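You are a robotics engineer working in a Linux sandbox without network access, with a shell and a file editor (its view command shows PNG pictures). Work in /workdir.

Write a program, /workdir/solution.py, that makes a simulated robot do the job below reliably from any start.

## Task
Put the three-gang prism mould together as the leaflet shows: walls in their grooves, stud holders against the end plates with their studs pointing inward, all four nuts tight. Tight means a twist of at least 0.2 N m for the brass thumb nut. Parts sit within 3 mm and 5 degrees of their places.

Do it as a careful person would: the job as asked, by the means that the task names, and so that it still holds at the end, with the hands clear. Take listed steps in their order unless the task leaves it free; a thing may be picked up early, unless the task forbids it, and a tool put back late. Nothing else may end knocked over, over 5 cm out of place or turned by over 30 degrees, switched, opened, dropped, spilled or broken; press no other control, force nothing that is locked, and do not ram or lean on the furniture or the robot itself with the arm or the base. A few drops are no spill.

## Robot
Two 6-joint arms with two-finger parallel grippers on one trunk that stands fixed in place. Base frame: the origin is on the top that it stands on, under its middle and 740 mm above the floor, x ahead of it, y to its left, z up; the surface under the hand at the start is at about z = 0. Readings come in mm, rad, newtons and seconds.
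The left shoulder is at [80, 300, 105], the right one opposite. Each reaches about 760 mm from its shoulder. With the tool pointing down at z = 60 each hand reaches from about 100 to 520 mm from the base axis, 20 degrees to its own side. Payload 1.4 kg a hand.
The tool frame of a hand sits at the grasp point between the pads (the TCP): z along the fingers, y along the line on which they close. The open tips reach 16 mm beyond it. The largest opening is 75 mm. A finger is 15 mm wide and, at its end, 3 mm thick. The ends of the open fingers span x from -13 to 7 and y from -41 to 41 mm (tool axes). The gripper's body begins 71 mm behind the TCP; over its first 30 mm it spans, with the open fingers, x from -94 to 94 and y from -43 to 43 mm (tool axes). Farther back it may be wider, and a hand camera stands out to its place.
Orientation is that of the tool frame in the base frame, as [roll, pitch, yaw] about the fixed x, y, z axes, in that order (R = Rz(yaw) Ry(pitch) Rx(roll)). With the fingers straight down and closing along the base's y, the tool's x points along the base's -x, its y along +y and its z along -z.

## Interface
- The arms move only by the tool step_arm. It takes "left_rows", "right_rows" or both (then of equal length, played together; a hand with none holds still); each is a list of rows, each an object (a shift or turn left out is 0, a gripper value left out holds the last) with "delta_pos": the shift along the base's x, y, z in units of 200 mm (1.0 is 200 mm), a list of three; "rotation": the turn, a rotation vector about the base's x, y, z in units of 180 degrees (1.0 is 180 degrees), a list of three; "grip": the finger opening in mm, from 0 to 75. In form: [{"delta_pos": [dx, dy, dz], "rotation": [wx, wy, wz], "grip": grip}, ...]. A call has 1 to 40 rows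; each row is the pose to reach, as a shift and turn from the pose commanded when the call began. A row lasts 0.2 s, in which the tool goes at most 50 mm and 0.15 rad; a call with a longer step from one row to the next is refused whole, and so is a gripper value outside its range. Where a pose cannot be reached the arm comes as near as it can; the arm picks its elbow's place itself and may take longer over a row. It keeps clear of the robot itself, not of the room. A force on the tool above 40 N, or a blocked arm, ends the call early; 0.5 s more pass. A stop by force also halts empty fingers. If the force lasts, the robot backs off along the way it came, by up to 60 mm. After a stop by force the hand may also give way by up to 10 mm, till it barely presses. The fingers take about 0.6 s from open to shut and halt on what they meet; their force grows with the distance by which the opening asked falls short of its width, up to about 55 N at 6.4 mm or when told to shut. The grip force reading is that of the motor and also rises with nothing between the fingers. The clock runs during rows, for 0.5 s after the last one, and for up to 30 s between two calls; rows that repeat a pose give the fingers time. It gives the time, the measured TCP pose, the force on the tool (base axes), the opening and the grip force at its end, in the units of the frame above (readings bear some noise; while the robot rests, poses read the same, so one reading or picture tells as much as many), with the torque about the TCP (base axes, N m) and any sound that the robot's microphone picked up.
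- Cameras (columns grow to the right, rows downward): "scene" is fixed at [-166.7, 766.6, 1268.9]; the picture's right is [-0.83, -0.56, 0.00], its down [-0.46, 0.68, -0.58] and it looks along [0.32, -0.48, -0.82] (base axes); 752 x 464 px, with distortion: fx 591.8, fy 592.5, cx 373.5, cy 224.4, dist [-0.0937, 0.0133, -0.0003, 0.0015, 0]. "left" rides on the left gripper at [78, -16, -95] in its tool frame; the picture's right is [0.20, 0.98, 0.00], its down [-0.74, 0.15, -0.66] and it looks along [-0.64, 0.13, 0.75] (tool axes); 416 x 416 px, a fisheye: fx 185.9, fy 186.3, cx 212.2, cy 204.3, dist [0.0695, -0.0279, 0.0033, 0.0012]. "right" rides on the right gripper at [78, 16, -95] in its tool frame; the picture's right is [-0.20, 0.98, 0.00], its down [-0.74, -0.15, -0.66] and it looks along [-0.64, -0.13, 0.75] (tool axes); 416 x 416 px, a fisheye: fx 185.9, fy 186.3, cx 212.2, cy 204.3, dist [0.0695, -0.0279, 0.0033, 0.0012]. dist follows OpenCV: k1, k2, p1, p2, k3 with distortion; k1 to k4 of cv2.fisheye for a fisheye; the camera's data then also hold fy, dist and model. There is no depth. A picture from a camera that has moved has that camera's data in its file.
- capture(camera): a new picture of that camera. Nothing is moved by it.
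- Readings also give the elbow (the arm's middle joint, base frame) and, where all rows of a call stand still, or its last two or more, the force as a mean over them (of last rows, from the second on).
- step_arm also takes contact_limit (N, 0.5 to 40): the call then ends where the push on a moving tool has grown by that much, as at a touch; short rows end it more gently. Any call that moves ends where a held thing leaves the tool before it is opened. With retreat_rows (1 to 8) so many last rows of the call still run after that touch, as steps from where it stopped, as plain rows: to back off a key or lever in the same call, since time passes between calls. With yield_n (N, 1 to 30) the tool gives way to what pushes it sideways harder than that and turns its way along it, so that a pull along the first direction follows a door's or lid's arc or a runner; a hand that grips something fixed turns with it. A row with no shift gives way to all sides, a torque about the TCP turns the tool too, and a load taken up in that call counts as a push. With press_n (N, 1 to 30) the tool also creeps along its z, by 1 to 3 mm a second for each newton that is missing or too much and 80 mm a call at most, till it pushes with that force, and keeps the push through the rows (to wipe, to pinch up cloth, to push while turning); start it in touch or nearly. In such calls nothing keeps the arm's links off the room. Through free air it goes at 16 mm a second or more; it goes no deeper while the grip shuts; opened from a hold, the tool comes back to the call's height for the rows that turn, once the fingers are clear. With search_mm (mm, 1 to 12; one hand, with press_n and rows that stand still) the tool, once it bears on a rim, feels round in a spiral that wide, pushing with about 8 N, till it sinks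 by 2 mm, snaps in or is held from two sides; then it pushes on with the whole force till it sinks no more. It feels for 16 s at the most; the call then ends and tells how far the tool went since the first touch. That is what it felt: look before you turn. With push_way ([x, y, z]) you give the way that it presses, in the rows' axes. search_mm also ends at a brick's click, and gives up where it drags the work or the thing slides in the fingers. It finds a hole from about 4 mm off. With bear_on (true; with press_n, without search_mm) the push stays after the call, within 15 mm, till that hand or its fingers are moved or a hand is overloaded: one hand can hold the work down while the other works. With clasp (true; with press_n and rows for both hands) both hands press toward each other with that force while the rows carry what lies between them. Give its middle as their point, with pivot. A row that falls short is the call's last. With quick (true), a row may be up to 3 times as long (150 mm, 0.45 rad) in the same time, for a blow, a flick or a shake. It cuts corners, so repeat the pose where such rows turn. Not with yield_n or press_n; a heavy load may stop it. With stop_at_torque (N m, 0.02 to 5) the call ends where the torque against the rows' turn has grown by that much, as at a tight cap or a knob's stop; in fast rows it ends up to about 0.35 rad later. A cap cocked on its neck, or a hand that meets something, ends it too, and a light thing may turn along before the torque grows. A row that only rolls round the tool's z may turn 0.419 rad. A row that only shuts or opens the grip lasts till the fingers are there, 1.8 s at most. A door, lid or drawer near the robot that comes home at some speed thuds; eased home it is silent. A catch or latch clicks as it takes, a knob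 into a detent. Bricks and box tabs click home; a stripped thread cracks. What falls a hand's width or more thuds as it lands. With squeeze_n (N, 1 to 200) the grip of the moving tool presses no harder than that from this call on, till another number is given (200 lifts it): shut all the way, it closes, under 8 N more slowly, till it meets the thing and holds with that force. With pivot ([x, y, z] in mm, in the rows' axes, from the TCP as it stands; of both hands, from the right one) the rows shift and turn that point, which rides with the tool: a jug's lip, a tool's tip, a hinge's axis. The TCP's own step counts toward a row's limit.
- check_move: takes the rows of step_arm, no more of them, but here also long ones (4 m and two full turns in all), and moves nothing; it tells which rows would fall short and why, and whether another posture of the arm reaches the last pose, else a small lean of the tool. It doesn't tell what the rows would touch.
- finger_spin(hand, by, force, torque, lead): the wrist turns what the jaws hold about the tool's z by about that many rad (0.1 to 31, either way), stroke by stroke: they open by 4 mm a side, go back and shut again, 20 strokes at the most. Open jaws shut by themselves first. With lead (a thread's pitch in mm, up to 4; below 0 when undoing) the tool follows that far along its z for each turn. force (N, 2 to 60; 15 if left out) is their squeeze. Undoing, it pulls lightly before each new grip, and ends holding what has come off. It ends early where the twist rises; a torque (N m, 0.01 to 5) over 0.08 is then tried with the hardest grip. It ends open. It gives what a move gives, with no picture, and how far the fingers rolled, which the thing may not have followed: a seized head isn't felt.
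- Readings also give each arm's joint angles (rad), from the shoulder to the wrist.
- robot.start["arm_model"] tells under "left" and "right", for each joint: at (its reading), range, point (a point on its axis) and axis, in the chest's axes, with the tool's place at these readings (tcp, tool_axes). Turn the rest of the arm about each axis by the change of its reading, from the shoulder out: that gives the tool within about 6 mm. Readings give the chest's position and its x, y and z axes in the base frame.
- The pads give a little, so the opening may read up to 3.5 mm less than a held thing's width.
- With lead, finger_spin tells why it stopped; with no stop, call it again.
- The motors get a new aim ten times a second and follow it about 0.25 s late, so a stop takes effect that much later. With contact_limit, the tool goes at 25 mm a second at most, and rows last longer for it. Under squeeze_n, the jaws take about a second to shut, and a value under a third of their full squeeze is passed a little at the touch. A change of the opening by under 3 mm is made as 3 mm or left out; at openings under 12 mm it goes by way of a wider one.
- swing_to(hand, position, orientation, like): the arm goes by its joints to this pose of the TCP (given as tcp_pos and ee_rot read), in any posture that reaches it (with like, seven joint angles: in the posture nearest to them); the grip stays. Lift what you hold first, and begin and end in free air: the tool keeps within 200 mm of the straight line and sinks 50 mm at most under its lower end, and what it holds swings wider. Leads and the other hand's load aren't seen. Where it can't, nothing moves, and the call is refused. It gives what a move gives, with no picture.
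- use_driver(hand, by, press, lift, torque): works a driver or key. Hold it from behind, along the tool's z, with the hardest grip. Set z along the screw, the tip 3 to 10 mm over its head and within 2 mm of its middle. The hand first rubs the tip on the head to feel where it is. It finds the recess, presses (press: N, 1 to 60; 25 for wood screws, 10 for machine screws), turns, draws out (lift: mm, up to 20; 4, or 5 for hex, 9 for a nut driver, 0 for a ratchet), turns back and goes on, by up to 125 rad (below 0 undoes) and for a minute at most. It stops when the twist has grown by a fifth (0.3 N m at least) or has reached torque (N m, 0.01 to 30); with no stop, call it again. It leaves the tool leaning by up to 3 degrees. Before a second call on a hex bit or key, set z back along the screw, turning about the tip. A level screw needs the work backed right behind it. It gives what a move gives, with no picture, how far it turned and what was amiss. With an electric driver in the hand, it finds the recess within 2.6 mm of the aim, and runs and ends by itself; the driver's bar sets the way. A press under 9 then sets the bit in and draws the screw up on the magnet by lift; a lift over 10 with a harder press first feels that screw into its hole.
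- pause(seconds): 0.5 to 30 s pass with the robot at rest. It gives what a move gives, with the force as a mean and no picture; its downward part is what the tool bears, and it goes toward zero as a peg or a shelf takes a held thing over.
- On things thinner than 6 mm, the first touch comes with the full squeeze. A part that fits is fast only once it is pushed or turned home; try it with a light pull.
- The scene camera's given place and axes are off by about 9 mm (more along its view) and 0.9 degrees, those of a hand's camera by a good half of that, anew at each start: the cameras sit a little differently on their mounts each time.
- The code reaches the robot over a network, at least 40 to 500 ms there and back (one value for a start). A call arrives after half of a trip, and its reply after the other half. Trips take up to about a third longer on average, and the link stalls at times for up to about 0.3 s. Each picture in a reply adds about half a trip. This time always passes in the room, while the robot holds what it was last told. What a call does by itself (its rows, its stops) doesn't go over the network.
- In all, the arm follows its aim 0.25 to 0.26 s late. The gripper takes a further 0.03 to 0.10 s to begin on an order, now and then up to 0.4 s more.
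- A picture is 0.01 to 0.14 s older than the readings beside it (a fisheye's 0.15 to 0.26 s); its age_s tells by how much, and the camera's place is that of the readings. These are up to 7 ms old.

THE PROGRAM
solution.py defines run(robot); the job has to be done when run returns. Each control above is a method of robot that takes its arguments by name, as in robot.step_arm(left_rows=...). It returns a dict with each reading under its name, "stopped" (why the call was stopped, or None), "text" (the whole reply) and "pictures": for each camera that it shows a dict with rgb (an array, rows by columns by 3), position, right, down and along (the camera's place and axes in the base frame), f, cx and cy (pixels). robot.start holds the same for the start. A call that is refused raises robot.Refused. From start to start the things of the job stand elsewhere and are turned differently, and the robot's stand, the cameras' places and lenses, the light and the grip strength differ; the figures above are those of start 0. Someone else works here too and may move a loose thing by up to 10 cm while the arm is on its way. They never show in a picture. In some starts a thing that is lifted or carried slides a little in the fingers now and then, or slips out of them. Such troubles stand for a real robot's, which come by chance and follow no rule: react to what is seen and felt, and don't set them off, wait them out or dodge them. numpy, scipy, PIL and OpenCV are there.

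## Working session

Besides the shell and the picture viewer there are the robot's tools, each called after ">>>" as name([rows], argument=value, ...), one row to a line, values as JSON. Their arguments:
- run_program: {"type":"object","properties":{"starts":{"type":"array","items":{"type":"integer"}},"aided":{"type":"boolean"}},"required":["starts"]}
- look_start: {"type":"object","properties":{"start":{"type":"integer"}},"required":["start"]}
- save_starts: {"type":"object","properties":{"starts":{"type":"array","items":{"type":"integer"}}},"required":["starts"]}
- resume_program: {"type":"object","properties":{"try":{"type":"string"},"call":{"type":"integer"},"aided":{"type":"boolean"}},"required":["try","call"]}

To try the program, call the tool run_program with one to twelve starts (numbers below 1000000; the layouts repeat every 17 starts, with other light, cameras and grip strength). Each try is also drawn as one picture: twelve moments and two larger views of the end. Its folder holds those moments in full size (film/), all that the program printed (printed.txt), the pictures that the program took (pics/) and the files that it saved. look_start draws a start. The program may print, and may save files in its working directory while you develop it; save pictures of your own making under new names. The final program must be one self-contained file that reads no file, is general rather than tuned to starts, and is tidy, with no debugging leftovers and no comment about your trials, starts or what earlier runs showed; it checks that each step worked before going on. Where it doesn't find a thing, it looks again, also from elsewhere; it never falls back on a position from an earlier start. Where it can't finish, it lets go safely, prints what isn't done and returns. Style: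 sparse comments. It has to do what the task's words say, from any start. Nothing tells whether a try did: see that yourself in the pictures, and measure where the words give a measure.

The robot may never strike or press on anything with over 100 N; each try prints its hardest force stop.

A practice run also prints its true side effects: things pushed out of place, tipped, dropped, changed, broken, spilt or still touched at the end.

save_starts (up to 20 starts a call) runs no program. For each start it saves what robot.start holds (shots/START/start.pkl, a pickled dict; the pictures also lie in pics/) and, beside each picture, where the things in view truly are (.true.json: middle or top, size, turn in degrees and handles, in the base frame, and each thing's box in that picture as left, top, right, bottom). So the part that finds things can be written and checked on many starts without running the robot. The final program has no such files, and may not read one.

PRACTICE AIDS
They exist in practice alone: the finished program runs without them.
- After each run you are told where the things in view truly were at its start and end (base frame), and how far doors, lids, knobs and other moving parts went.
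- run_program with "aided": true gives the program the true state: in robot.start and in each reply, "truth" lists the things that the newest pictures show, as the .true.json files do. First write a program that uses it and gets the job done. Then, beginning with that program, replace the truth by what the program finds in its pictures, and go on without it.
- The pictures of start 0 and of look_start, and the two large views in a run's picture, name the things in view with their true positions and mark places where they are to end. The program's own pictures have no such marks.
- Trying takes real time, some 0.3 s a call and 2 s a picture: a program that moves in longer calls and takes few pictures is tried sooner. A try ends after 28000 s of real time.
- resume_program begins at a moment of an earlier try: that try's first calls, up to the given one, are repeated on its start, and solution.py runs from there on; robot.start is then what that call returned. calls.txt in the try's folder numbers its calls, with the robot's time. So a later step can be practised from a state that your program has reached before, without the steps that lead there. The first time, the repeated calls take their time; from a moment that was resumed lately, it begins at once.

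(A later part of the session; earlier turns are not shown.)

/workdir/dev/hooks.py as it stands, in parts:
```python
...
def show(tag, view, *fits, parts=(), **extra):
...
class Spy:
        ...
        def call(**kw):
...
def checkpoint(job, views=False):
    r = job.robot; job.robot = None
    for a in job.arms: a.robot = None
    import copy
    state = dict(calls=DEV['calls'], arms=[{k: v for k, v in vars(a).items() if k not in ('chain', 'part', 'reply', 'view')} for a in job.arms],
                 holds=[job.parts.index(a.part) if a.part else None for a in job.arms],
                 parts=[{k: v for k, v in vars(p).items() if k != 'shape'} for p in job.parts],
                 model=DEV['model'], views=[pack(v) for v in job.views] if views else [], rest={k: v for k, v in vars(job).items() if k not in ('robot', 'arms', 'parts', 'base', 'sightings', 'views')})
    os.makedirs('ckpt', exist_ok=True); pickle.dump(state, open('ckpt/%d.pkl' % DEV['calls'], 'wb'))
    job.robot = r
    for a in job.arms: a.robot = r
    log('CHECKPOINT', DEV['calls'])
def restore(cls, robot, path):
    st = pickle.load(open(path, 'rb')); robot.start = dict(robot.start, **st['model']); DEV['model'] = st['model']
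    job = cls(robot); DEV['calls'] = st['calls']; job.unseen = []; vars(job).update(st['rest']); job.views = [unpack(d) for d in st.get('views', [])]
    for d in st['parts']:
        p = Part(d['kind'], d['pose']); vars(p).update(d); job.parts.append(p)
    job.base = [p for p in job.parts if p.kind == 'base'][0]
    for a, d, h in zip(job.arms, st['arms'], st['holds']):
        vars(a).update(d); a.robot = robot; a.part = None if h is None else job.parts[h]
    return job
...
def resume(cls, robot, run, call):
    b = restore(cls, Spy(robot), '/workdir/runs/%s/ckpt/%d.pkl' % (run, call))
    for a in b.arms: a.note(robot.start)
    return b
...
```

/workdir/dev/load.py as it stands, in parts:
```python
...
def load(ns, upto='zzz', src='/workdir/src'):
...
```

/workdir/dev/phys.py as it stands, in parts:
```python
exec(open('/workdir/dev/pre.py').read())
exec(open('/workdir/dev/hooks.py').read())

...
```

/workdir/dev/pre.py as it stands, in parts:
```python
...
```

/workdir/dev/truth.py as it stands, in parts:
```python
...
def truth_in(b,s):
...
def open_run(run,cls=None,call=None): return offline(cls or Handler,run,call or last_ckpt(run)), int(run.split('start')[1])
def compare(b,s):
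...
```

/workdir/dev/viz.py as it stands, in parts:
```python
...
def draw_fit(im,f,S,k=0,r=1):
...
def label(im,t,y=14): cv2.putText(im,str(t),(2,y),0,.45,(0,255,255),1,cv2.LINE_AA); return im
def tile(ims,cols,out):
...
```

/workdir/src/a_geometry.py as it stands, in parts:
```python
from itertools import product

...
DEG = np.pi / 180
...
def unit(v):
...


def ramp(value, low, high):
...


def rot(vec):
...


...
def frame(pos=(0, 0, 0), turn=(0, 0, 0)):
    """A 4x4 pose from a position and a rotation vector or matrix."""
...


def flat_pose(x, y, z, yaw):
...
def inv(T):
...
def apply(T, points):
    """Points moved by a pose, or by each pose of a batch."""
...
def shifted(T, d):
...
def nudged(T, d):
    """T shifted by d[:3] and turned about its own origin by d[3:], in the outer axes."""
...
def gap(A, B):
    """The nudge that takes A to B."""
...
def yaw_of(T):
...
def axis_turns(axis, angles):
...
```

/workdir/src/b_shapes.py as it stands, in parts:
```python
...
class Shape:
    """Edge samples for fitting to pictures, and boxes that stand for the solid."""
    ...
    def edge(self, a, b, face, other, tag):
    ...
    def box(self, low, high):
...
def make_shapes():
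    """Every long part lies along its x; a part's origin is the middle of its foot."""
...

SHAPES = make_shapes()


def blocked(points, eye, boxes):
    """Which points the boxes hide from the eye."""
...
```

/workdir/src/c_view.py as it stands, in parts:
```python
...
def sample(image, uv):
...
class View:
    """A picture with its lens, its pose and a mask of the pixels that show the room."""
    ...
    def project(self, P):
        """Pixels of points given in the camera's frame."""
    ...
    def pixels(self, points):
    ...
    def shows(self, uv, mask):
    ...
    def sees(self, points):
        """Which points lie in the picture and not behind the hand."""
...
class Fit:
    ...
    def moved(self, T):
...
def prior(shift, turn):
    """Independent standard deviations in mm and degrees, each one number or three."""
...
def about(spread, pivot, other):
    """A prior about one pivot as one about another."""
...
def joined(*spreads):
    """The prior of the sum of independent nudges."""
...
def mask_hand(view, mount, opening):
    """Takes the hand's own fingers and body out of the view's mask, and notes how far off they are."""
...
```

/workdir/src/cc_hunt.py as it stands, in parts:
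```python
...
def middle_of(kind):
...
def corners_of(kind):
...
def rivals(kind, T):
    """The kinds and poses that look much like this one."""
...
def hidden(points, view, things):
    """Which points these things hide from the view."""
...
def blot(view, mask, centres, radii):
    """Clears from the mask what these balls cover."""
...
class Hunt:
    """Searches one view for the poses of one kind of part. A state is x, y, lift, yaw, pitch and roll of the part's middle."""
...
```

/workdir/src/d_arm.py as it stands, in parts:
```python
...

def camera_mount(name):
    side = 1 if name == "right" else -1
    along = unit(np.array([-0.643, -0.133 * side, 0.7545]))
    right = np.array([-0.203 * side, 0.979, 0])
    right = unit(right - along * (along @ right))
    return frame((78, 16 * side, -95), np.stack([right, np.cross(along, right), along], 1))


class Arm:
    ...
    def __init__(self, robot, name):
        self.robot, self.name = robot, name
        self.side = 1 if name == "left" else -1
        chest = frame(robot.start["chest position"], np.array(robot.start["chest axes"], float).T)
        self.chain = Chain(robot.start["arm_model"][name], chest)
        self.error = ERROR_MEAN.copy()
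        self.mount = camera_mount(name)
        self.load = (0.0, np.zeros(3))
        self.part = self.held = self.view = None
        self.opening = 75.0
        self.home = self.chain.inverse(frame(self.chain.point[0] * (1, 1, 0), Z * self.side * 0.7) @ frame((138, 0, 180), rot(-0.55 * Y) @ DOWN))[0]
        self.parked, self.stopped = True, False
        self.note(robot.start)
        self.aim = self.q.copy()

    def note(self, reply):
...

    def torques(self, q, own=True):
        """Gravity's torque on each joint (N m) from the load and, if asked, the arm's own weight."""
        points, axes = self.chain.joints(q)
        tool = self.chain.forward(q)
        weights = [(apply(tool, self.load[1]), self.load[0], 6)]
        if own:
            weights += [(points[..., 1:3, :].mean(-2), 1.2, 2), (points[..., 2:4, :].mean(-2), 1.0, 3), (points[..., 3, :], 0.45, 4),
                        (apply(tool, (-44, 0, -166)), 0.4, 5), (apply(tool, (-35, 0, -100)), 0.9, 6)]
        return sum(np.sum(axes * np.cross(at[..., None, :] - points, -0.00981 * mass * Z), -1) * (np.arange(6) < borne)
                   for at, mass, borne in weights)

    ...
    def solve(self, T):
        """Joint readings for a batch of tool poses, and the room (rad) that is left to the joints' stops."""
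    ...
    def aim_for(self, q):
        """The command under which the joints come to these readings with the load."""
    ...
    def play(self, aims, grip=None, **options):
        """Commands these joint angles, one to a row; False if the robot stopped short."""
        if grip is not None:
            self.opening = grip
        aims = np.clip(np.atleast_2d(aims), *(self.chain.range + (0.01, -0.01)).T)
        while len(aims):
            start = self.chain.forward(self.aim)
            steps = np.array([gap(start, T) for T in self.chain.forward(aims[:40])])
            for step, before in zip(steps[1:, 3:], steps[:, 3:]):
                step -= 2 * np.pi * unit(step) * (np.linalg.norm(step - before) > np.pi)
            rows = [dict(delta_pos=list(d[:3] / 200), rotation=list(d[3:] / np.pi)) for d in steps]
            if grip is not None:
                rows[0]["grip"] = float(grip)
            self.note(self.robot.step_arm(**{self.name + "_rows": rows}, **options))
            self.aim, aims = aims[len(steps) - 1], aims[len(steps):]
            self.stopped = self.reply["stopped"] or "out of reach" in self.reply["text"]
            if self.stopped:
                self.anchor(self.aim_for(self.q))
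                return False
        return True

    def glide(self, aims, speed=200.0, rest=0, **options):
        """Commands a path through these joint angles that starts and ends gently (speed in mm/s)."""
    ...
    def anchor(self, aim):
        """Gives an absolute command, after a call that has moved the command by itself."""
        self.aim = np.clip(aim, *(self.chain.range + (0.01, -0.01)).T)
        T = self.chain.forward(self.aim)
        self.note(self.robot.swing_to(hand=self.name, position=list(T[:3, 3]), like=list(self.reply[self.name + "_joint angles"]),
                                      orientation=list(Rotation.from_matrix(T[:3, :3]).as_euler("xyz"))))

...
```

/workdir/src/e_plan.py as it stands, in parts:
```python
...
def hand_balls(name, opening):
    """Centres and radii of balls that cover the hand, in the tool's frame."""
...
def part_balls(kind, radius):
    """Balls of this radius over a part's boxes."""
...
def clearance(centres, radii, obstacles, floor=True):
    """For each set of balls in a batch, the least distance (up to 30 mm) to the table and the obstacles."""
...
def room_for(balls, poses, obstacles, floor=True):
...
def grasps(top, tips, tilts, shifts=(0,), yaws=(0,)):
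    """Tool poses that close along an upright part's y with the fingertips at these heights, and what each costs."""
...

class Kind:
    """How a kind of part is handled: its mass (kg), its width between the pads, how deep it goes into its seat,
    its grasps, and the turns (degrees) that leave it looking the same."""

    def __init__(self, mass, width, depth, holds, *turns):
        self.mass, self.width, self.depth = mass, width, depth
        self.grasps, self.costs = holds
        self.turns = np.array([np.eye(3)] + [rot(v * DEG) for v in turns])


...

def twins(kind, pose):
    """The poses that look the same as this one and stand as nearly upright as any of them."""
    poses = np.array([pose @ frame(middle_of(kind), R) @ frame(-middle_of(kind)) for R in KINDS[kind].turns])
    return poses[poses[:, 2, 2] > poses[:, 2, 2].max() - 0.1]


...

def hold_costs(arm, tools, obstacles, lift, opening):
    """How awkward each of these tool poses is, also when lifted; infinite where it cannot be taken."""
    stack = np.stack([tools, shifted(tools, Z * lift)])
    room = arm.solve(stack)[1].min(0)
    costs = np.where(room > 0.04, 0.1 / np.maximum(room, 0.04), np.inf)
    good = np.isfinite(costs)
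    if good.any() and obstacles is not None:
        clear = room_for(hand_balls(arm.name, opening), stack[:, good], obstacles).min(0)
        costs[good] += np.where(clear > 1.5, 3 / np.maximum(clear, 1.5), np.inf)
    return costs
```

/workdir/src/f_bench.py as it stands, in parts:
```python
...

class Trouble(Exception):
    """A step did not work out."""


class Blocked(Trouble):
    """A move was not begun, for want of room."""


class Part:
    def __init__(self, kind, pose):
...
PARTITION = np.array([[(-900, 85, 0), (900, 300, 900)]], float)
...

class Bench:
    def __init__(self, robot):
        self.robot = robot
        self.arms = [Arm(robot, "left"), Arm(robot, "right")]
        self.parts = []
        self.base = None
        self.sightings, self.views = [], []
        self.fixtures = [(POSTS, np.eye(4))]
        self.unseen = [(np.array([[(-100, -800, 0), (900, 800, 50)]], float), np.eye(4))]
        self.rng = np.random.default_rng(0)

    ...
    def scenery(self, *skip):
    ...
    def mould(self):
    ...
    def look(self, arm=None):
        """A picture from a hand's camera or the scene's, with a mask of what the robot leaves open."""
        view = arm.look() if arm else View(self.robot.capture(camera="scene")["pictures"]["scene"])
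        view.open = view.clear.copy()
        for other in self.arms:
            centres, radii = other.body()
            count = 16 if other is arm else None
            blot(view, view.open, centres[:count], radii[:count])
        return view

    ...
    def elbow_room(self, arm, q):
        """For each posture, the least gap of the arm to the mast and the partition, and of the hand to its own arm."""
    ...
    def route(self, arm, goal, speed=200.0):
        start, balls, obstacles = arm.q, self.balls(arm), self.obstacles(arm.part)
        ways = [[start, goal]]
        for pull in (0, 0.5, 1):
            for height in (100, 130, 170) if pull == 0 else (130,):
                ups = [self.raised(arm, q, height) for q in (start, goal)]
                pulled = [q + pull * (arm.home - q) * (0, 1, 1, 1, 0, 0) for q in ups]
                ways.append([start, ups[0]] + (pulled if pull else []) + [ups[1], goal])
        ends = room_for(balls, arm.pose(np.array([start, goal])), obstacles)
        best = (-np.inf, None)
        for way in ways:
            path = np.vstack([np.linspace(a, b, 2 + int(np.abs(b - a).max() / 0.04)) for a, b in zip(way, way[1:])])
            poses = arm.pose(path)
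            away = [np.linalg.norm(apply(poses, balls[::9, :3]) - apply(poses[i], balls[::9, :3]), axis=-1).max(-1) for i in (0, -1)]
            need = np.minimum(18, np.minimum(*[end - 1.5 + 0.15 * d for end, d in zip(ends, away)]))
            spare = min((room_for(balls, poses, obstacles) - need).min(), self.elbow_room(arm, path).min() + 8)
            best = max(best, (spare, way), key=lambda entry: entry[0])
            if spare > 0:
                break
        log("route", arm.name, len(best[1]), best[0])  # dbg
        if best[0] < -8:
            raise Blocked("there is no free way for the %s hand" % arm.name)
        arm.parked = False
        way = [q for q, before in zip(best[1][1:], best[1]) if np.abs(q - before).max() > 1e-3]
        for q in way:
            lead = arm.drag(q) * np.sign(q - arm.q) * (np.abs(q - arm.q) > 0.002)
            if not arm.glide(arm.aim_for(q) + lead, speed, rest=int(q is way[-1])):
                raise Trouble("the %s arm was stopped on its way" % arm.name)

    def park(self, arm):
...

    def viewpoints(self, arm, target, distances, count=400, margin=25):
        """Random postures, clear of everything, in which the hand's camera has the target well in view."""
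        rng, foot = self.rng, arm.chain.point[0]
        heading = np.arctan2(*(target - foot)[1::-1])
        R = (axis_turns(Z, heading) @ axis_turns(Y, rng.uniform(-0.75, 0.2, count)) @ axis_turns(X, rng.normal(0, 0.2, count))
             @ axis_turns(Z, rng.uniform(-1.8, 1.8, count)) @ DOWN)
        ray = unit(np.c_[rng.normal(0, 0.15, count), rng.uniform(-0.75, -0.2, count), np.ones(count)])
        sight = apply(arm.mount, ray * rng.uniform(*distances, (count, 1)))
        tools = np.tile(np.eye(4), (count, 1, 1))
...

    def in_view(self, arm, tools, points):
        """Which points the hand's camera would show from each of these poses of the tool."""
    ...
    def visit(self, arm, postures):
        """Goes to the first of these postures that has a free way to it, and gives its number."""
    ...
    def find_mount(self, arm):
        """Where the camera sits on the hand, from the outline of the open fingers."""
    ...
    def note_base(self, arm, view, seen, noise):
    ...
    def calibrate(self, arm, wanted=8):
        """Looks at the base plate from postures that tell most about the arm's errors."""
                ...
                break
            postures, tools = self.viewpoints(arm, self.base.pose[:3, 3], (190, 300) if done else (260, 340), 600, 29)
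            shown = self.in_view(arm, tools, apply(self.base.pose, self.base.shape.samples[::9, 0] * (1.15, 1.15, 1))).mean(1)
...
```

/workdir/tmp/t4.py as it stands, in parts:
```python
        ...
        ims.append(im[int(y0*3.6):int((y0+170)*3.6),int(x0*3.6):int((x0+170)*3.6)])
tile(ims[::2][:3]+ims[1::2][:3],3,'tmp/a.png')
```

```bash
cd /workdir && cp -r src tmp/src_v1 && python3 - <<'E'
def sub(path, a, b):
    s=open(path).read(); assert s.count(a)==1,(path,a,s.count(a)); open(path,'w').write(s.replace(a,b))
# ---- arm
sub('src/d_arm.py','''def camera_mount(name):''','''class Trouble(Exception):
    """A step did not work out."""


class Blocked(Trouble):
    """A move was not begun, for want of room."""


def camera_mount(name):''')
sub('src/f_bench.py','''class Trouble(Exception):
    """A step did not work out."""


class Blocked(Trouble):
    """A move was not begun, for want of room."""


''','')
sub('src/d_arm.py','''"""Commands these joint angles, one to a row; False if the robot stopped short."""''','''"""Commands these joint angles, one to a row; False if the arm fell short or met the torque it was to stop at."""''')
sub('src/d_arm.py','''            self.note(self.robot.step_arm(**{self.name + "_rows": rows}, **options))
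            self.aim, aims = aims[len(steps) - 1], aims[len(steps):]
            self.stopped = self.reply["stopped"] or "out of reach" in self.reply["text"]
            if self.stopped:
                self.anchor(self.aim_for(self.q))
                return False
        return True
''','''            self.call("step_arm", **{self.name + "_rows": rows}, **options)
            self.aim, aims = aims[len(steps) - 1], aims[len(steps):]
            stopped = self.reply["stopped"]
            if stopped or "out of reach" in self.reply["text"]:
                self.anchor(self.aim_for(self.q))
                if stopped and "stop_at_torque" not in options:
                    raise Trouble(stopped)
                return False
        return True
''')
sub('src/d_arm.py','''    def torques(self, q, own=True):''','''    def call(self, control, **arguments):
        try:
            self.note(getattr(self.robot, control)(**arguments))
        except self.robot.Refused as refusal:
            raise Trouble("the %s arm refused a move (%s)" % (self.name, refusal))

    def torques(self, q, own=True):''')
s=open('src/d_arm.py').read()
a=s.index('        self.note(self.robot.swing_to(')
s=s[:a]+'''        self.call("swing_to", hand=self.name, position=list(T[:3, 3]), like=list(self.reply[self.name + "_joint angles"]),
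                  orientation=list(Rotation.from_matrix(T[:3, :3]).as_euler("xyz")))

    def press(self, aims, force):
        """Commands these joint angles while pushing down, and then rests on what it has met."""
        self.play(aims, press_n=force, push_way=[0, 0, -1])
        self.anchor(self.q)

    def grip(self, opening, squeeze=200):
        self.play(self.aim, opening, squeeze_n=squeeze)

    def take(self, part, held):
        """Notes what the hand carries, and its pose in the tool's frame."""
        self.part, self.held, self.taken = part, held, held
        self.load = (KINDS[part.kind].mass, apply(held, middle_of(part.kind))) if part else (0.0, np.zeros(3))

    def look(self):
        view = View(self.robot.capture(camera=self.name)["pictures"][self.name])
        view.pose = self.pose() @ self.mount
        mask_hand(view, self.mount, self.width)
        self.view = view
        return view
'''
s=s.replace('''        self.load = (0.0, np.zeros(3))
        self.part = self.held = self.view = None
''','''        self.take(None, None)
        self.view = None
''').replace("self.parked, self.stopped = True, False","self.parked = True")
open('src/d_arm.py','w').write(s)
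sub('src/f_bench.py','''            if not arm.glide(arm.aim_for(q) + lead, speed, rest=int(q is way[-1])):
                raise Trouble("the %s arm was stopped on its way" % arm.name)
''','''            arm.glide(arm.aim_for(q) + lead, speed, rest=int(q is way[-1]))
''')
sub('src/f_bench.py','''        self.unseen = [(np.array([[(-100, -800, 0), (900, 800, 50)]], float), np.eye(4))]
''','''        self.unseen = [slab(50)]
        self.hints = []
''')
sub('src/f_bench.py','''class Bench:''','''def slab(height):
    return np.array([[(-200, -900, 0), (1000, 900, height)]], float), np.eye(4)


class Bench:''')
sub('src/f_bench.py','''        view.open = view.clear.copy()
        for other in self.arms:
''','''        view.open = view.clear.copy()
        for other in self.arms:
            if other.part:
                other.part.pose = other.pose() @ other.held
''')
sub('src/f_bench.py','''        ends = room_for(balls, arm.pose(np.array([start, goal])), obstacles)
''','''        room = lambda q: np.minimum(room_for(balls, arm.pose(q), obstacles), self.elbow_room(arm, q) + 18)
        ends = room(np.array([start, goal]))
''')
sub('src/f_bench.py','''            spare = min((room_for(balls, poses, obstacles) - need).min(), self.elbow_room(arm, path).min() + 8)
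''','''            spare = (room(path) - need).min()
''')
# ---- kinds
s=open('src/e_plan.py').read()
a=s.index('class Kind:'); b=s.index('def twins(')
s=s[:a]+'''def holder_grasps():
    """Grasps by the faces, and slanting ones by the edges that serve to stand up a holder that lies on its back."""
    faces, edges = grasps(39, (28,), TILTS, (-5, 0, 5), (0, 180)), grasps(8, (2,), (-52, -45, -38, 38, 45, 52), yaws=(90, 270))
    return np.concatenate([faces[0], inv(frame((0, 19.5, 4), 90 * DEG * X)) @ edges[0]]), np.r_[faces[1], edges[1]]


class Kind:
    """How a kind of part is handled: its name, its mass (kg), its width between the pads, how deep it goes into its seat,
    its grasps, and the turns (degrees) that leave it looking the same."""

    def __init__(self, name, mass, width, depth, holds, *turns):
        self.name, self.mass, self.depth = name, mass, depth
        self.grasps, self.costs = holds
        self.widths = np.where(np.abs(self.grasps[:, 1, 1]) > 0.5, width, 39)
        self.turns = np.array([np.eye(3)] + [rot(v * DEG) for v in turns])


TILTS = range(-42, 43, 6)
FLIPS = (180 * X, 180 * Y, 180 * Z)
KINDS = dict(end=Kind("end plate", 0.70, 14, 58, grasps(40, (12, 21), TILTS, (0, -9, 9, -18, 18), (0, 180)), 180 * Y),
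             wall=Kind("wall", 0.57, 10, 40, grasps(40, (12, 21), TILTS, (0, -9, 9, -18, 18)), *FLIPS),
             holder=Kind("stud holder", 0.11, 8, 40, holder_grasps(), 90 * Y, 180 * Y, 270 * Y),
             bar=Kind("clamp bar", 0.40, 30, 18, grasps(10, (2.5,), range(-24, 25, 6), (0, -8, 8)), *FLIPS),
             nut=Kind("thumb nut", 0.07, 26, 8, grasps(16, (4,), range(-48, 49, 6)), *[a * Z for a in range(20, 360, 20)]))


'''+s[b:]
a=s.index('def hold_costs(')
s=s[:a]+'''def hold_costs(arm, tools, obstacles, lift, opening):
    """How awkward each of these tool poses is, also when lifted; infinite where it cannot be taken."""
    stack = np.stack([tools, shifted(tools, Z * lift)])
    room = arm.solve(stack)[1].min(0)
    costs = np.where(room > 0.05, 0.1 / np.maximum(room, 0.05), np.inf)
    opening = np.broadcast_to(opening, costs.shape)
    for width in np.unique(opening) if obstacles is not None else ():
        good = np.isfinite(costs) & (opening == width)
        if good.any():
            clear = room_for(hand_balls(arm.name, width), stack[:, good], obstacles).min(0)
            costs[good] += np.where(clear > 1.2, 3 / np.maximum(clear, 1.2), np.inf)
    return costs
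'''
open('src/e_plan.py','w').write(s)
E
cat > src/fa_survey.py <<'E'


# ---------------------------------------------------------------- finding the parts

class Survey(Bench):
    def put_leaflet(self, pose):
        """Notes the leaflet, and the partition that stands behind it."""
        self.leaflet = Part("leaflet", pose)
        self.parts = [p for p in self.parts if p.kind != "leaflet"] + [self.leaflet]
        self.fixtures[1:] = [(PARTITION, flat_pose(pose[0, 3], pose[1, 3], 0, yaw_of(pose)))]

    def fold_up(self):
        """Draws both arms in and finds where their cameras sit."""
        for arm in self.arms:
            self.route(arm, np.r_[arm.q[0], arm.home[1:]])
            found = self.find_mount(arm)
            for pan in (0.5, -0.4, 1):
                if not found:
                    self.route(arm, arm.home * (pan, 1, 1, 1, 1, 1))
                    found = self.find_mount(arm)
            self.park(arm)
            if not found:
                raise Trouble("the %s hand's camera does not make out its fingers" % arm.name)

    def overview(self):
        """Notes the leaflet from the scene camera's pictures, and gives the likely poses of the base plate."""
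        found = dict(leaflet=[], base=[])
        for pan in (1, -0.7, 0.2):
            for arm in self.arms:
                self.route(arm, arm.home * (pan, 1, 1, 1, 1, 1))
            view = self.look()
            for kind, entries in found.items():
                for _, T in Hunt(view, kind, lambda _: 0, self.rng).run(view.open, count=5000)[:5]:
                    fit = Fit([view], [(SHAPES[kind], T)], prior((12, 12, 4), (1, 1, 3)), T[:3, 3])
                    entries.append((fit.merit * min(fit.seen / 60, 1), fit.moved(T)))
                entries.sort(key=lambda entry: -entry[0])
                log(kind, [(round(s, 2), *T[:2, 3].round()) for s, T in entries[:4]])  # dbg
            show("first", view, parts=[(SHAPES[k], e[0][1]) for k, e in found.items()])  # dbg
            if all(entries and entries[0][0] > 0.45 for entries in found.values()):
                break
        for arm in self.arms:
            self.park(arm)
        if not found["leaflet"]:
            raise Trouble("the leaflet is not to be seen")
        self.put_leaflet(found["leaflet"][0][1])
        ahead = apply(self.fixtures[1][1], (0, -215, 0))
        return [T for _, T in found["base"] if np.linalg.norm(T[:3, 3] - ahead) < 200][:2]

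    def find_base(self, guesses):
        """Finds the base plate before the leaflet with a hand's camera, while that is not yet calibrated."""
        for attempt in range(6):
            target = guesses[0][:3, 3] if guesses and attempt < 4 else apply(self.fixtures[1][1], (0, -215, 0))
            arm = sorted(self.arms, key=lambda arm: -arm.side * target[1])[attempt % 2]
            postures, tools = self.viewpoints(arm, target, (270, 350), 1500)
            shown = self.in_view(arm, tools, target + 170 * axis_turns(Z, np.arange(24) * np.pi / 12) @ X).mean(1)
            aside = np.linalg.norm(((tools @ arm.mount)[:, :3, 3] - target)[:, :2], axis=1)
            if self.visit(arm, postures[np.argsort(aside / 500 - shown)]) is None:
                continue
            view, tool = self.look(arm), arm.pose()[:3, 3]
            near = view.open - blot(view, view.open.copy(), target[None], 110)
            tries = [(T, prior(10, 2.5)) for _, T in Hunt(view, "base", lambda _: -20, self.rng).run(near, 1, (25, 0.04, 0.04))[:3]]
            tries += [(T, joined(about(prior(8, 2.5), tool, T[:3, 3]), prior((14, 14, 0), (0, 0, 2)))) for T in guesses]
            fits = [(Fit([view], [(SHAPES["base"], T)], spread, T[:3, 3], seek=5), T) for T, spread in tries]
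            fit, T = max(fits, key=lambda entry: entry[0].merit * min(entry[0].seen, 100), default=(None, None))
            log("base", [(round(f.support, 2), round(f.seen), *f.moved(T)[:3, 3].round()) for f, T in fits])  # dbg
            show("first", view, fit)  # dbg
            if fit and fit.support > 0.75 and fit.seen > 60:
                T = fit.moved(T) @ frame(turn=Z * np.pi * (T[1, 0] < 0))
                self.base = Part("base", flat_pose(T[0, 3], T[1, 3], 0, yaw_of(T)))
                self.parts.append(self.base)
                self.note_base(arm, view, T, prior(3, 0.7) ** 2)
                return
        raise Trouble("the base plate is not to be seen")

    def get_bearings(self):
        """Finds the leaflet and the base plate, and calibrates both arms on the plate."""
        self.parts, self.sightings, self.views = [], [], []
        guesses = self.overview()
        self.unseen = [slab(50), (SHAPES["leaflet"].boxes + [[(-25, 0, 0), (25, 25, 25)]], self.leaflet.pose)]
        self.find_base(guesses)
        for arm in sorted(self.arms, key=lambda arm: arm.parked):
            self.calibrate(arm)
        offsets = [(self.base.pose - T)[:3, 3] * (1, 1, 0) for T in guesses if np.linalg.norm((self.base.pose - T)[:2, 3]) < 60]
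        T = shifted(self.leaflet.pose, offsets[0] if offsets else 0)
        fit = Fit(self.best_views("leaflet", T, self.views), [(SHAPES["leaflet"], T)], prior((10, 10, 2), (1, 0.5, 2)), T[:3, 3], self.scenery(self.leaflet))
        log("leaflet", T[:3, 3], fit.nudge, fit.support, fit.seen)  # dbg
        self.put_leaflet(fit.moved(T) if fit.support > 0.5 else T)
        self.unseen = [slab(50)]

    # ------------------------------------------------------------ where to look

    def on_bench(self, points, margin=0):
        """Which points lie over the bench top, judged by the leaflet in the middle of its far edge."""
        local = apply(inv(self.fixtures[1][1]), points)
        return (np.abs(local[..., 0]) < 620 - margin) & (np.abs(local[..., 1] + 285) < 355 - margin)

    def table(self):
        """Points over the bench top that nothing fixed covers."""
        points = np.array([(x, y, 20.0) for x in range(-140, 900, 40) for y in range(-760, 761, 40)])
        points = points[self.on_bench(points, 20)]
        return points[clearance(points[:, None], np.zeros(1), self.fixtures + [(self.leaflet.shape.boxes, self.leaflet.pose)], False) > 15]

    def covered(self, view, eyes, points):
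        """How well a camera like the view's, at each of these poses, shows each point."""
        P = (points - eyes[:, None, :3, 3]) @ eyes[:, :3, :3]
        distance = np.linalg.norm(P, axis=-1)
        steep = (eyes[:, None, 2, 3] - points[:, 2]) / distance
        return (view.shows(view.project(P), view.clear) * ramp(distance, 520, 340) * ramp(steep, 0.45, 0.7)
                * ramp(P[..., 2] / distance, 0.42, 0.68))

    def shown(self, view, points, *skip):
        return self.covered(view, view.pose[None], points)[0] * view.shows(view.pixels(points), view.open) * ~hidden(points, view, self.scenery(*skip))

    def best_views(self, kind, T, views, count=3):
        points = apply(T, corners_of(kind))
        worth = [self.shown(v, points, self.leaflet).mean() / np.linalg.norm(v.pose[:3, 3] - T[:3, 3]) for v in views]
        return [views[i] for i in np.argsort(worth)[::-1][:count] if worth[i] >= 0.3 * max(worth)]

    def explore(self, points, views, least):
        """Adds the picture that shows most of what the views lack of these points, if one is worth taking."""
        wanted = np.clip(1 - sum((self.shown(view, points, *self.parts) for view in views), np.zeros(len(points))), 0, 1)
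        options = []
        for arm in [arm for arm in self.arms if arm.part] or self.arms:
            mine = wanted * (np.linalg.norm(points - arm.chain.point[0], axis=1) < 850)
            for target in points[self.rng.choice(len(points), 10, p=mine / mine.sum())] if mine.sum() > 0.1 else []:
                postures, tools = self.viewpoints(arm, target, (230, 430), 80)
                if len(postures):
                    gain = np.minimum(self.covered(arm.view, tools @ arm.mount, points), wanted).sum(1)
                    gain *= (0.75 if arm.parked else 1) / (1 + 0.1 * np.abs(postures - arm.q).max(1))
                    options.append((gain.max(), arm, postures[gain.argmax()]))
        for gain, arm, posture in sorted(options, key=lambda entry: -entry[0])[:5]:
            if gain > least and self.visit(arm, [posture]) is not None:
                views.append(self.look(arm))
                log("explore", gain, wanted.sum())  # dbg
                show("survey", views[-1])  # dbg
                return True
        return False

    # ------------------------------------------------------------ what the pictures show

    def floor(self, places):
        """The height of what lies under these places: the table, the rack or the mould."""
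        height = np.zeros(len(places))
        for part in self.mould() + [p for p in self.parts if p.kind == "rack"]:
            size = part.shape.boxes[0, 1]
            inside = (np.abs(apply(inv(part.pose), np.c_[places, height])[:, :2]) < size[:2]).all(1)
            height[inside] = np.maximum(height[inside], part.pose[2, 3] + size[2])
        return height

    def fresh(self, view, kind, loose):
        """The pixels that show the bench, less those that known things of this kind's colour take up."""
        h, w = view.mask.shape
        eye, grid = view.pose[:3, 3], np.stack(np.meshgrid(np.arange(2, w, 4), np.arange(2, h, 4)), -1)
        rays = view.rays(grid.reshape(-1, 2)) @ view.pose[:3, :3].T
        ground = eye + rays * (-eye[2] / np.minimum(rays[:, 2:], -0.01))
        free = self.on_bench(ground, -20) & (rays[:, 2] < -0.3)
        known = [p for p in self.parts if p is self.leaflet or COLOURS[p.kind] == COLOURS[kind] and not (loose and p is self.base)]
        for boxes, T in self.fixtures[:1] + [(p.shape.boxes, p.pose) for p in known]:
            free[free] = ~blocked(apply(inv(T), ground[free]), apply(inv(T), eye), boxes + [[-4] * 3, [4] * 3])
        return view.open * cv2.resize(free.reshape(grid.shape[:2]).astype(np.uint8), (w, h), interpolation=cv2.INTER_NEAREST)

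    def rested(self, kind, T):
        """The pose near this one in which the part rests on what is under it."""
        middle, R = apply(T, middle_of(kind)), T[:3, :3]
        ups = [R @ rot(-X * rest * DEG) @ up for rest in RESTS[kind] for up in (Z, -Z)] + [R @ X, -R @ X] * (kind in ("holder", "nut"))
        up = max(ups, key=lambda up: up[2])
        if up[2] > np.cos(6 * DEG):
            R = rot(unit(np.cross(up, Z)) * np.arccos(min(up[2], 1))) @ R
        points = (part_balls(kind, 0)[:, :3] - middle_of(kind)) @ R.T
        floors = np.zeros(len(points)) if kind == "rack" else self.floor(middle[:2] + points[:, :2])
        heights = np.r_[np.unique(floors) - points[:, 2].min(), (floors - points[:, 2]).max()]
        middle[2] = heights[np.argmin(np.abs(heights - middle[2]))]
        return frame(middle, R) @ frame(-middle_of(kind))

    def weigh(self, kind, T, views, others, lean=1.0):
        """How well the views bear out a part near this pose, how much of it they show, and its pose."""
        shape, centre = SHAPES[kind], apply(T, middle_of(kind))
        spread = prior((5, 5, 3.5), (lean, lean, max(lean, 250 / np.ptp(shape.boxes[..., 0]))))
        spots = [(COLOURS[kind], middle_of(kind) + 0.6 * (shape.samples[::3, 0] - middle_of(kind)), 0.1, 0.6)]
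        spots += [("steel", np.linspace(a + 3 * Y, b - 2 * Y, 6), -0.6, 0.4) for a, b, _, _ in shape.rods if kind == "holder"]
        rows = []
        for view in views:
            fit = Fit([view], [(shape, T)], spread, centre, others, seek=2)
            merit, pose = fit.merit, fit.moved(T)
            for colour, points, low, high in spots:
                points = apply(pose, points)
                covers = others + [(BARE_HOLDER, pose)] * (low < 0)
                points = points[view.sees(points) & ~hidden(points, view, covers)]
                if len(points) > 1:
                    merit *= ramp(sample(view.colour(colour), view.pixels(points)).mean(), low, high)
            if fit.seen > 10:
                rows.append((merit, fit.seen, fit.nudge))
        if not rows:
            return 0.0, 0.0, T
        merit, seen, nudges = map(np.array, zip(*rows))
        nudge = np.average(nudges, 0, seen * np.maximum(merit, 0.01) ** 3)
        return merit @ seen / seen.sum(), seen.sum(), nudged(frame(centre), nudge) @ frame(-centre) @ T

    def overlaps(self, kind, T):
        things = [(p.shape.boxes, p.pose) for p in self.parts if p.kind not in ("rack", "base") or kind == "rack"]
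        core = np.c_[middle_of(kind) + 0.6 * (part_balls(kind, 0)[:, :3] - middle_of(kind)), part_balls(kind, 0)[:, 3]]
        return room_for(core, T[None], things + self.fixtures[:1], False)[0] < -1

    def missing(self, *kinds):
        return sum(COUNTS[kind] - sum(p.kind == kind for p in self.parts) for kind in kinds or KINDS)

    def candidates(self, views, kinds, loose):
        """Unlike poses, the likeliest first, in which these views may show the missing parts."""
        pool, kept = [], []
        for view, kind in product(views, [kind for kind in kinds if self.missing(kind)]):
            hunt, fresh = Hunt(view, kind, (lambda _: 0) if kind == "rack" else self.floor, self.rng), self.fresh(view, kind, loose)
            found = hunt.run(fresh, 3, (6, 0.1, 0.25), 5000) if loose else hunt.run(fresh)
            pool += [(score, kind, T) for score, T in found if score > 0.35]
        for _, kind, T in sorted(pool, key=lambda entry: -entry[0]):
            marks = np.r_[apply(T, middle_of(kind)), 30 * np.abs(T[:3, :2]).ravel()]
            if not any(k == kind and np.abs(marks - m).max() < 5 for k, m in kept):
                kept.append((kind, marks))
                if self.missing(kind) and not self.overlaps(kind, T):
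                    yield kind, T

    def find_rack(self, views):
        results = [self.weigh(kind, T, self.best_views(kind, T, views), self.scenery())
                   for kind, T in islice(self.candidates(views, ["rack"], False), 8)]
        merit, _, T = max(results, key=lambda entry: entry[0], default=(0, 0, None))
        log("rack", sorted(round(r[0], 2) for r in results))  # dbg
        if merit > 0.3:
            self.parts.append(Part("rack", self.rested("rack", T)))

    def detect(self, views, loose=False):
        """Adds the missing parts that these views show; loose ones may lie in any way."""
        for kind, T in islice(self.candidates(views, KINDS, loose), 80):
            shown, lean = self.best_views(kind, T, views), 4.0 if loose or kind == "holder" else 1.0
            results = [self.weigh(k, pose, shown, self.scenery(), lean) + (k,) for k, pose in rivals(kind, T)]
            merit, seen, T, kind = max(results, key=lambda entry: entry[0])
            T = self.rested(kind, T)
            if merit > 0.55 and seen > 25 and self.missing(kind) and not self.overlaps(kind, T):
                self.parts.append(Part(kind, T))
                log("found", kind, [round(r[0], 2) for r in results], seen, T[:3, 3].round(), round(yaw_of(T) / DEG), T[2, :3])  # dbg

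    def survey(self):
        """Looks all over the bench for the rack and the parts."""
        points = self.table()
        for _ in range(16):
            if not self.explore(points, self.views, 4):
                break
        self.find_rack(self.views)
        self.detect(self.views)
        self.detect(self.views, True)
        self.search()

    def search(self):
        """Looks for missing parts, first where they were last known to be."""
        table = self.table()
        areas = [table[np.linalg.norm((table - hint)[:, :2], axis=1) < radius] for radius in (90, 180) for hint in self.hints]
        self.unseen, self.hints, taken = [slab(80)], [], []
        for points in areas + [table]:
            views = []
            while self.missing() and len(points) and len(views) < 14 and self.explore(points, views, 0.01 * len(points) + 1):
                taken.append(views[-1])
                if self.missing("rack") and self.missing("holder"):
                    self.find_rack(taken)
                self.detect(taken[-2:])
                self.detect(taken[-2:], True)
        self.unseen = []

    def lose(self, part):
        log("LOST", part.kind, part.pose[:3, 3])  # dbg
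        self.parts.remove(part)
        self.hints.append(part.pose[:3, 3])

    def review(self, view, place, target=None):
        """Brings the loose things round a place up to date from a view; False if one is gone or is not as it was taken to be."""
        same = True
        loose = [p for p in self.parts if p.kind in COUNTS and p.seat is None and all(p is not arm.part for arm in self.arms)]
        for part in sorted(loose, key=lambda p: (p is target, p.kind != "rack")):
            away = clearance(place[None, None], np.zeros(1) + 150, [(part.shape.boxes, part.pose)], False)[0] + 150
            shown = self.shown(view, apply(part.pose, corners_of(part.kind) * (0.9, 0.9, 1)), part).mean()
            if part is not target and (away > 160 or shown < 0.35):
                continue
            lean = 4.0 if part.kind == "holder" else 1.0 if abs(part.pose[2, 2]) > 0.999 else 3.0
            looks = [(k, T) for k, T in rivals(part.kind, part.pose) if k == part.kind][:2 if part is target else 1]
            results = [self.weigh(k, T, [view], self.scenery(part), lean) for k, T in looks]
            flipped = len(results) > 1 and results[1][0] > results[0][0] + 0.06
            merit, seen, T = results[flipped]
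            log("review", part.kind, part is target, shown, [round(r[0], 2) for r in results], seen, gap(part.pose, T)[:3])  # dbg
            if merit > (0.35 if part.kind == "rack" else 0.45) and (away < 100 or part is target):
                part.pose, same = self.rested(part.kind, T), same and not flipped
            elif part is target or merit < 0.15 and shown > 0.6 and part.kind != "rack":
                self.lose(part)
                same = False
        return same
E
python3 - <<'E'
def sub(path, a, b):
    s=open(path).read(); assert s.count(a)==1,(path,a,s.count(a)); open(path,'w').write(s.replace(a,b))
import os; os.chdir('/workdir')
sub('src/a_geometry.py','from itertools import product','from itertools import islice, product')
sub('src/b_shapes.py','''SHAPES = make_shapes()
''','''SHAPES = make_shapes()
BARE_HOLDER = Shape()
BARE_HOLDER.box(*SHAPES["holder"].boxes[0])
''')
sub('src/f_bench.py','count=400, margin=25):','count, margin=29):')
sub('src/f_bench.py','(260, 340), 600, 29)','(260, 340), 600)')
sub('src/f_bench.py','self.base = None','self.base = self.leaflet = None')
sub('dev/hooks.py',"    job.base = [p for p in job.parts if p.kind == 'base'][0]\n    for a, d, h","    job.base = [p for p in job.parts if p.kind == 'base'][0]; job.leaflet = [p for p in job.parts if p.kind == 'leaflet'][0]\n    for a, d, h")
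sub('dev/hooks.py',"'base', 'sightings', 'views')","'base', 'leaflet', 'sightings', 'views')")
sub('dev/hooks.py',"vars(a).update(d); a.robot = robot;","vars(a).update(d); a.robot = robot; a.view = View(pickle.load(open('/workdir/shots/0/start.pkl', 'rb'))['pictures'][a.name]); mask_hand(a.view, a.mount, 75);")
E
cat > tmp/t3.py <<'E'
exec(open('/workdir/dev/phys.py').read()); exec(open('/workdir/dev/truth.py').read())
for run in sys.argv[1:]:
    b,s=open_run(run); t=time.time(); views=[v for v in b.views if v.fisheye]
    b.parts=[p for p in b.parts if p.kind in('base','leaflet')]
    log=lambda *a: print(*map(fmt,a)) if a[0]=='rack' or a[1] in('holder','end') else None
    b.find_rack(views); b.detect(views); print(time.time()-t); 
    if b.missing(): b.detect(views,True); print(time.time()-t)
    compare(b,s)
E
python3 tmp/t3.py 028_start29 028_start20 & python3 tmp/t3.py 028_start31 027_start30 > tmp/o2; wait; cat tmp/o2
```

```text
rack [0.15, 0.21, 0.23, 0.24, 0.26, 0.38, 0.43, 0.43]
found holder [0.62, 0.64] 218.70 [ 443. -206.    0.] 60 [-0. -0.  1.]
found holder [0.76, 0.41] 193.96 [ 320. -298.    8.] 174 [-0.  0.  1.]
found end [0.71, 0.82, 0.64] 110.08 [264. 471.   0.] 163 [0. 0. 1.]
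found end [0.57, 0.75, 0.59] 235.17 [251. 408.   0.] -179 [ 0. -0.  1.]
found holder [0.31, 0.77] 172.28 [ 313. -358.    8.] 175 [-0.  0.  1.]
found holder [0.76, 0.51] 165.00 [ 391. -305.    8.] -6 [ 0. -0.  1.]
found holder [0.41, 0.71] 224.68 [ 313. -195.    4.] -95 [0.2  0.02 0.98]
found holder [0.49, 0.68] 93.64 [ 435. -368.    0.] -3 [-0.  0.  1.]
26.05517077445984
wa 1/-0 | nut?(234,-20) | nut?(223,-80) | wa 6/-0 | wa 1/0 | nut?(118,-70) | wa 1/0 | ba 1/1 | nu 4/-0 | ho 1/0 | ba 1/-0 | ho 1/-0 | en 9/-0 | en 7/-0 | ho 1/0 | ho 1/-0 | ho 2/-0 tilt[0.2  0.02 0.98] | ho 6/-1
missing {} []
rack [0.19, 0.21, 0.27, 0.28, 0.4, 0.43, 0.51, 0.57]
found holder [0.86, 0.36] 174.06 [ 324. -333.    8.] -178 [0. 0. 1.]
found holder [0.62, 0.6] 166.24 [ 398. -269.    8.] 1 [ 0. -0.  1.]
found holder [0.87, 0.51] 159.78 [ 326. -273.    8.] -178 [-0.  0.  1.]
found holder [0.43, 0.84] 153.27 [ 394. -330.    8.] 2 [ 0. -0.  1.]
found holder [0.83, 0.55] 159.47 [ 323. -393.    8.] -178 [0. 0. 1.]
found end [0.56, 0.64, 0.71] 389.17 [414. 426.   0.] 143 [ 0. -0.  1.]
43.082194805145264
found holder [0.68, 0.8] 109.77 [ 456. -328.   19.] 161 [-0. -1. -0.]
found end [0.46, 0.81, 0.74] 53.71 [ 637. -736.   48.] 116 [0.48 0.86 0.18]
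78.44081544876099
nut?(226,-103) | nu 3/0 | nut?(254,-208) | nu 4/0 | ho 7/-1 | ho 2/-2 | ho 1/-1 | ho 8/-1 | ba 11/-0 | wa 4/-0 | wall?(677,-278) | ho 9/-1 | bar?(199,-572) | wa 4/-1 | en 6/0 | wa 3/-0 | ho 17/90 tilt[-0. -1. -0.] | end?(655,-729)
missing {} [('end', 245.0, 316.0, 20.0), ('wall', 305.0, 167.0, 20.0)]
rack [0.23, 0.26, 0.27, 0.3, 0.31, 0.34, 0.41, 0.48]
found holder [0.64, 0.9] 121.77 [ 159. -410.    0.] 40 [-0. -0.  1.]
found holder [0.86, 0.47] 177.27 [ 425. -281.    0.] -155 [-0.  0.  1.]
found holder [0.66, 0.9] 34.53 [ 441. -443.    0.] 91 [-0. -0.  1.]
found holder [0.6, 0.76] 224.09 [ 247. -279.    8.] 179 [-0.  0.  1.]
found holder [0.46, 0.79] 175.21 [ 321. -280.    8.] -1 [0. 0. 1.]
found end [0.62, 0.86, 0.58] 140.43 [279. 315.   0.] -175 [0. 0. 1.]
found holder [0.39, 0.77] 110.26 [ 245. -339.    8.] 180 [-0.  0.  1.]
found end [0.37, 0.51, 0.58] 322.56 [268. 412.   0.] -150 [ 0. -0.  1.]
42.572181940078735
49.19087314605713
nu 0/0 | nut?(165,-62) | nut?(150,-115) | nut?(144,-189) | ba 8/-1 | ho 8/-0 | ho 2/-1 | wa 3/-0 | ho 6/0 | ho 0/0 | wa 1/0 | ho 2/-0 | en 1/-1 | wa 1/-1 | ba 9/-1 | ho 2/1 | en 5/-1 | wa 9/-2 tilt[-0.02  0.58 -0.81]
missing {} []
rack [0.11, 0.14, 0.15, 0.17, 0.25, 0.39, 0.49, 0.49]
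found end [0.65, 0.62, 0.88] 295.61 [323. 469.   0.] 23 [-0.  0.  1.]
found holder [0.72, 0.39] 192.24 [ 352. -241.    8.] -27 [ 0. -0.  1.]
found holder [0.44, 0.8] 185.56 [ 290. -207.    8.] 152 [-0. -0.  1.]
found holder [0.4, 0.71] 187.45 [ 325. -295.    8.] -27 [ 0. -0.  1.]
found holder [0.74, 0.48] 185.93 [ 232. -315.    8.] 153 [-0.  0.  1.]
found holder [0.42, 0.75] 209.00 [ 296. -349.    8.] -28 [ 0. -0.  1.]
found end [0.55, 0.78, 0.43] 129.39 [393. 399.   0.] -174 [-0. -0.  1.]
found holder [0.41, 0.75] 135.31 [ 261. -261.    8.] 152 [-0.  0.  1.]
50.058730363845825
61.602460861206055
nut?(160,72) | nut?(211,66) | nut?(185,-131) | wa 0/-0 | ba 3/0 | wa 1/0 | ba 4/1 | nu 2/-0 | en 2/-0 | wa 1/0 | ho 2/1 | ho 2/0 | ho 3/0 | ho 3/1 | ho 4/-0 | en 3/1 | ho 2/-0 | wall?(79,578)
missing {} [('wall', 514.0, 310.0, 20.0)]
```

```bash
cd /workdir && cat > tmp/t5.py <<'E'
exec(open('/workdir/dev/phys.py').read()); exec(open('/workdir/dev/truth.py').read())
ims=[]
def crop(v,f,T,k,txt):
    uv=v.pixels(apply(T,corners_of(k))); c=uv.mean(0).astype(int); x0,y0=np.clip(c-75,0,416-150)
    im=up(v.rgb,3); cm=v.colour(COLOURS[k]); draw_fit(im,f,3,r=.9); im=im[y0*3:(y0+150)*3,x0*3:(x0+150)*3].copy()
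    im[-150:,-150:]=(255*cm[y0:y0+150,x0:x0+150,None]).astype(np.uint8)
    ims.append(label(im,txt))
for run,sel in (('028_start20',[(245,316),(305,167)]),('028_start31',[(505,278),(269,407)]),('027_start30',[(514,310)])):
    b,s=open_run(run); views=[v for v in b.views if v.fisheye]; P=truth_in(b,s)
    for xy in sel:
        k,T,_=min(P,key=lambda e:np.linalg.norm(e[1][:2,3]-xy))
        for v in b.best_views(k,T,views):
            f=Fit([v],[(SHAPES[k],T)],prior((5,5,3.5),(1,1,1.4)),T[:3,3],b.scenery(),seek=2); w=b.weigh(k,T,[v],b.scenery())
            h=Hunt(v,k,b.floor,b.rng).run(b.fresh(v,k,False)); m=[round(s,2) for s,U in h if np.linalg.norm(U[:2,3]-T[:2,3])<15]
            print(run,k,xy,views.index(v),round(f.merit,2),round(f.support,2),round(f.seen),round(w[0],2),m)
            crop(v,f,T,k,'%s %s %.2f %.2f'%(run[-2:],k,f.merit,w[0]))
tile(ims[:12],4,'tmp/a.png')
E
python3 tmp/t5.py
```

```text
028_start20 end (245, 316) 16 0.86 0.98 102 0.86 [0.77, 0.68]
028_start20 end (245, 316) 24 0.69 0.83 169 0.21 [0.33]
028_start20 wall (305, 167) 15 0.87 0.96 27 0.87 [0.43]
028_start20 wall (305, 167) 9 0.84 0.99 54 0.6 [0.39, 0.31]
028_start20 wall (305, 167) 14 0.83 0.98 63 0.2 [0.3, 0.29]
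028_start31 wall (505, 278) 19 0.87 1.0 85 0.46 [0.62, 0.61]
028_start31 wall (505, 278) 16 0.79 0.92 38 0.49 [0.37]
028_start31 end (269, 407) 16 0.85 0.97 196 0.41 [0.37, 0.37]
028_start31 end (269, 407) 22 0.86 0.96 88 0.86 [0.57, 0.28]
028_start31 end (269, 407) 18 0.81 0.98 37 0.81 []
027_start30 wall (514, 310) 7 0.68 0.9 44 0.23 []
027_start30 wall (514, 310) 2 0.76 0.87 32 0.76 []
027_start30 wall (514, 310) 0 0.75 0.88 27 0.16 []
```

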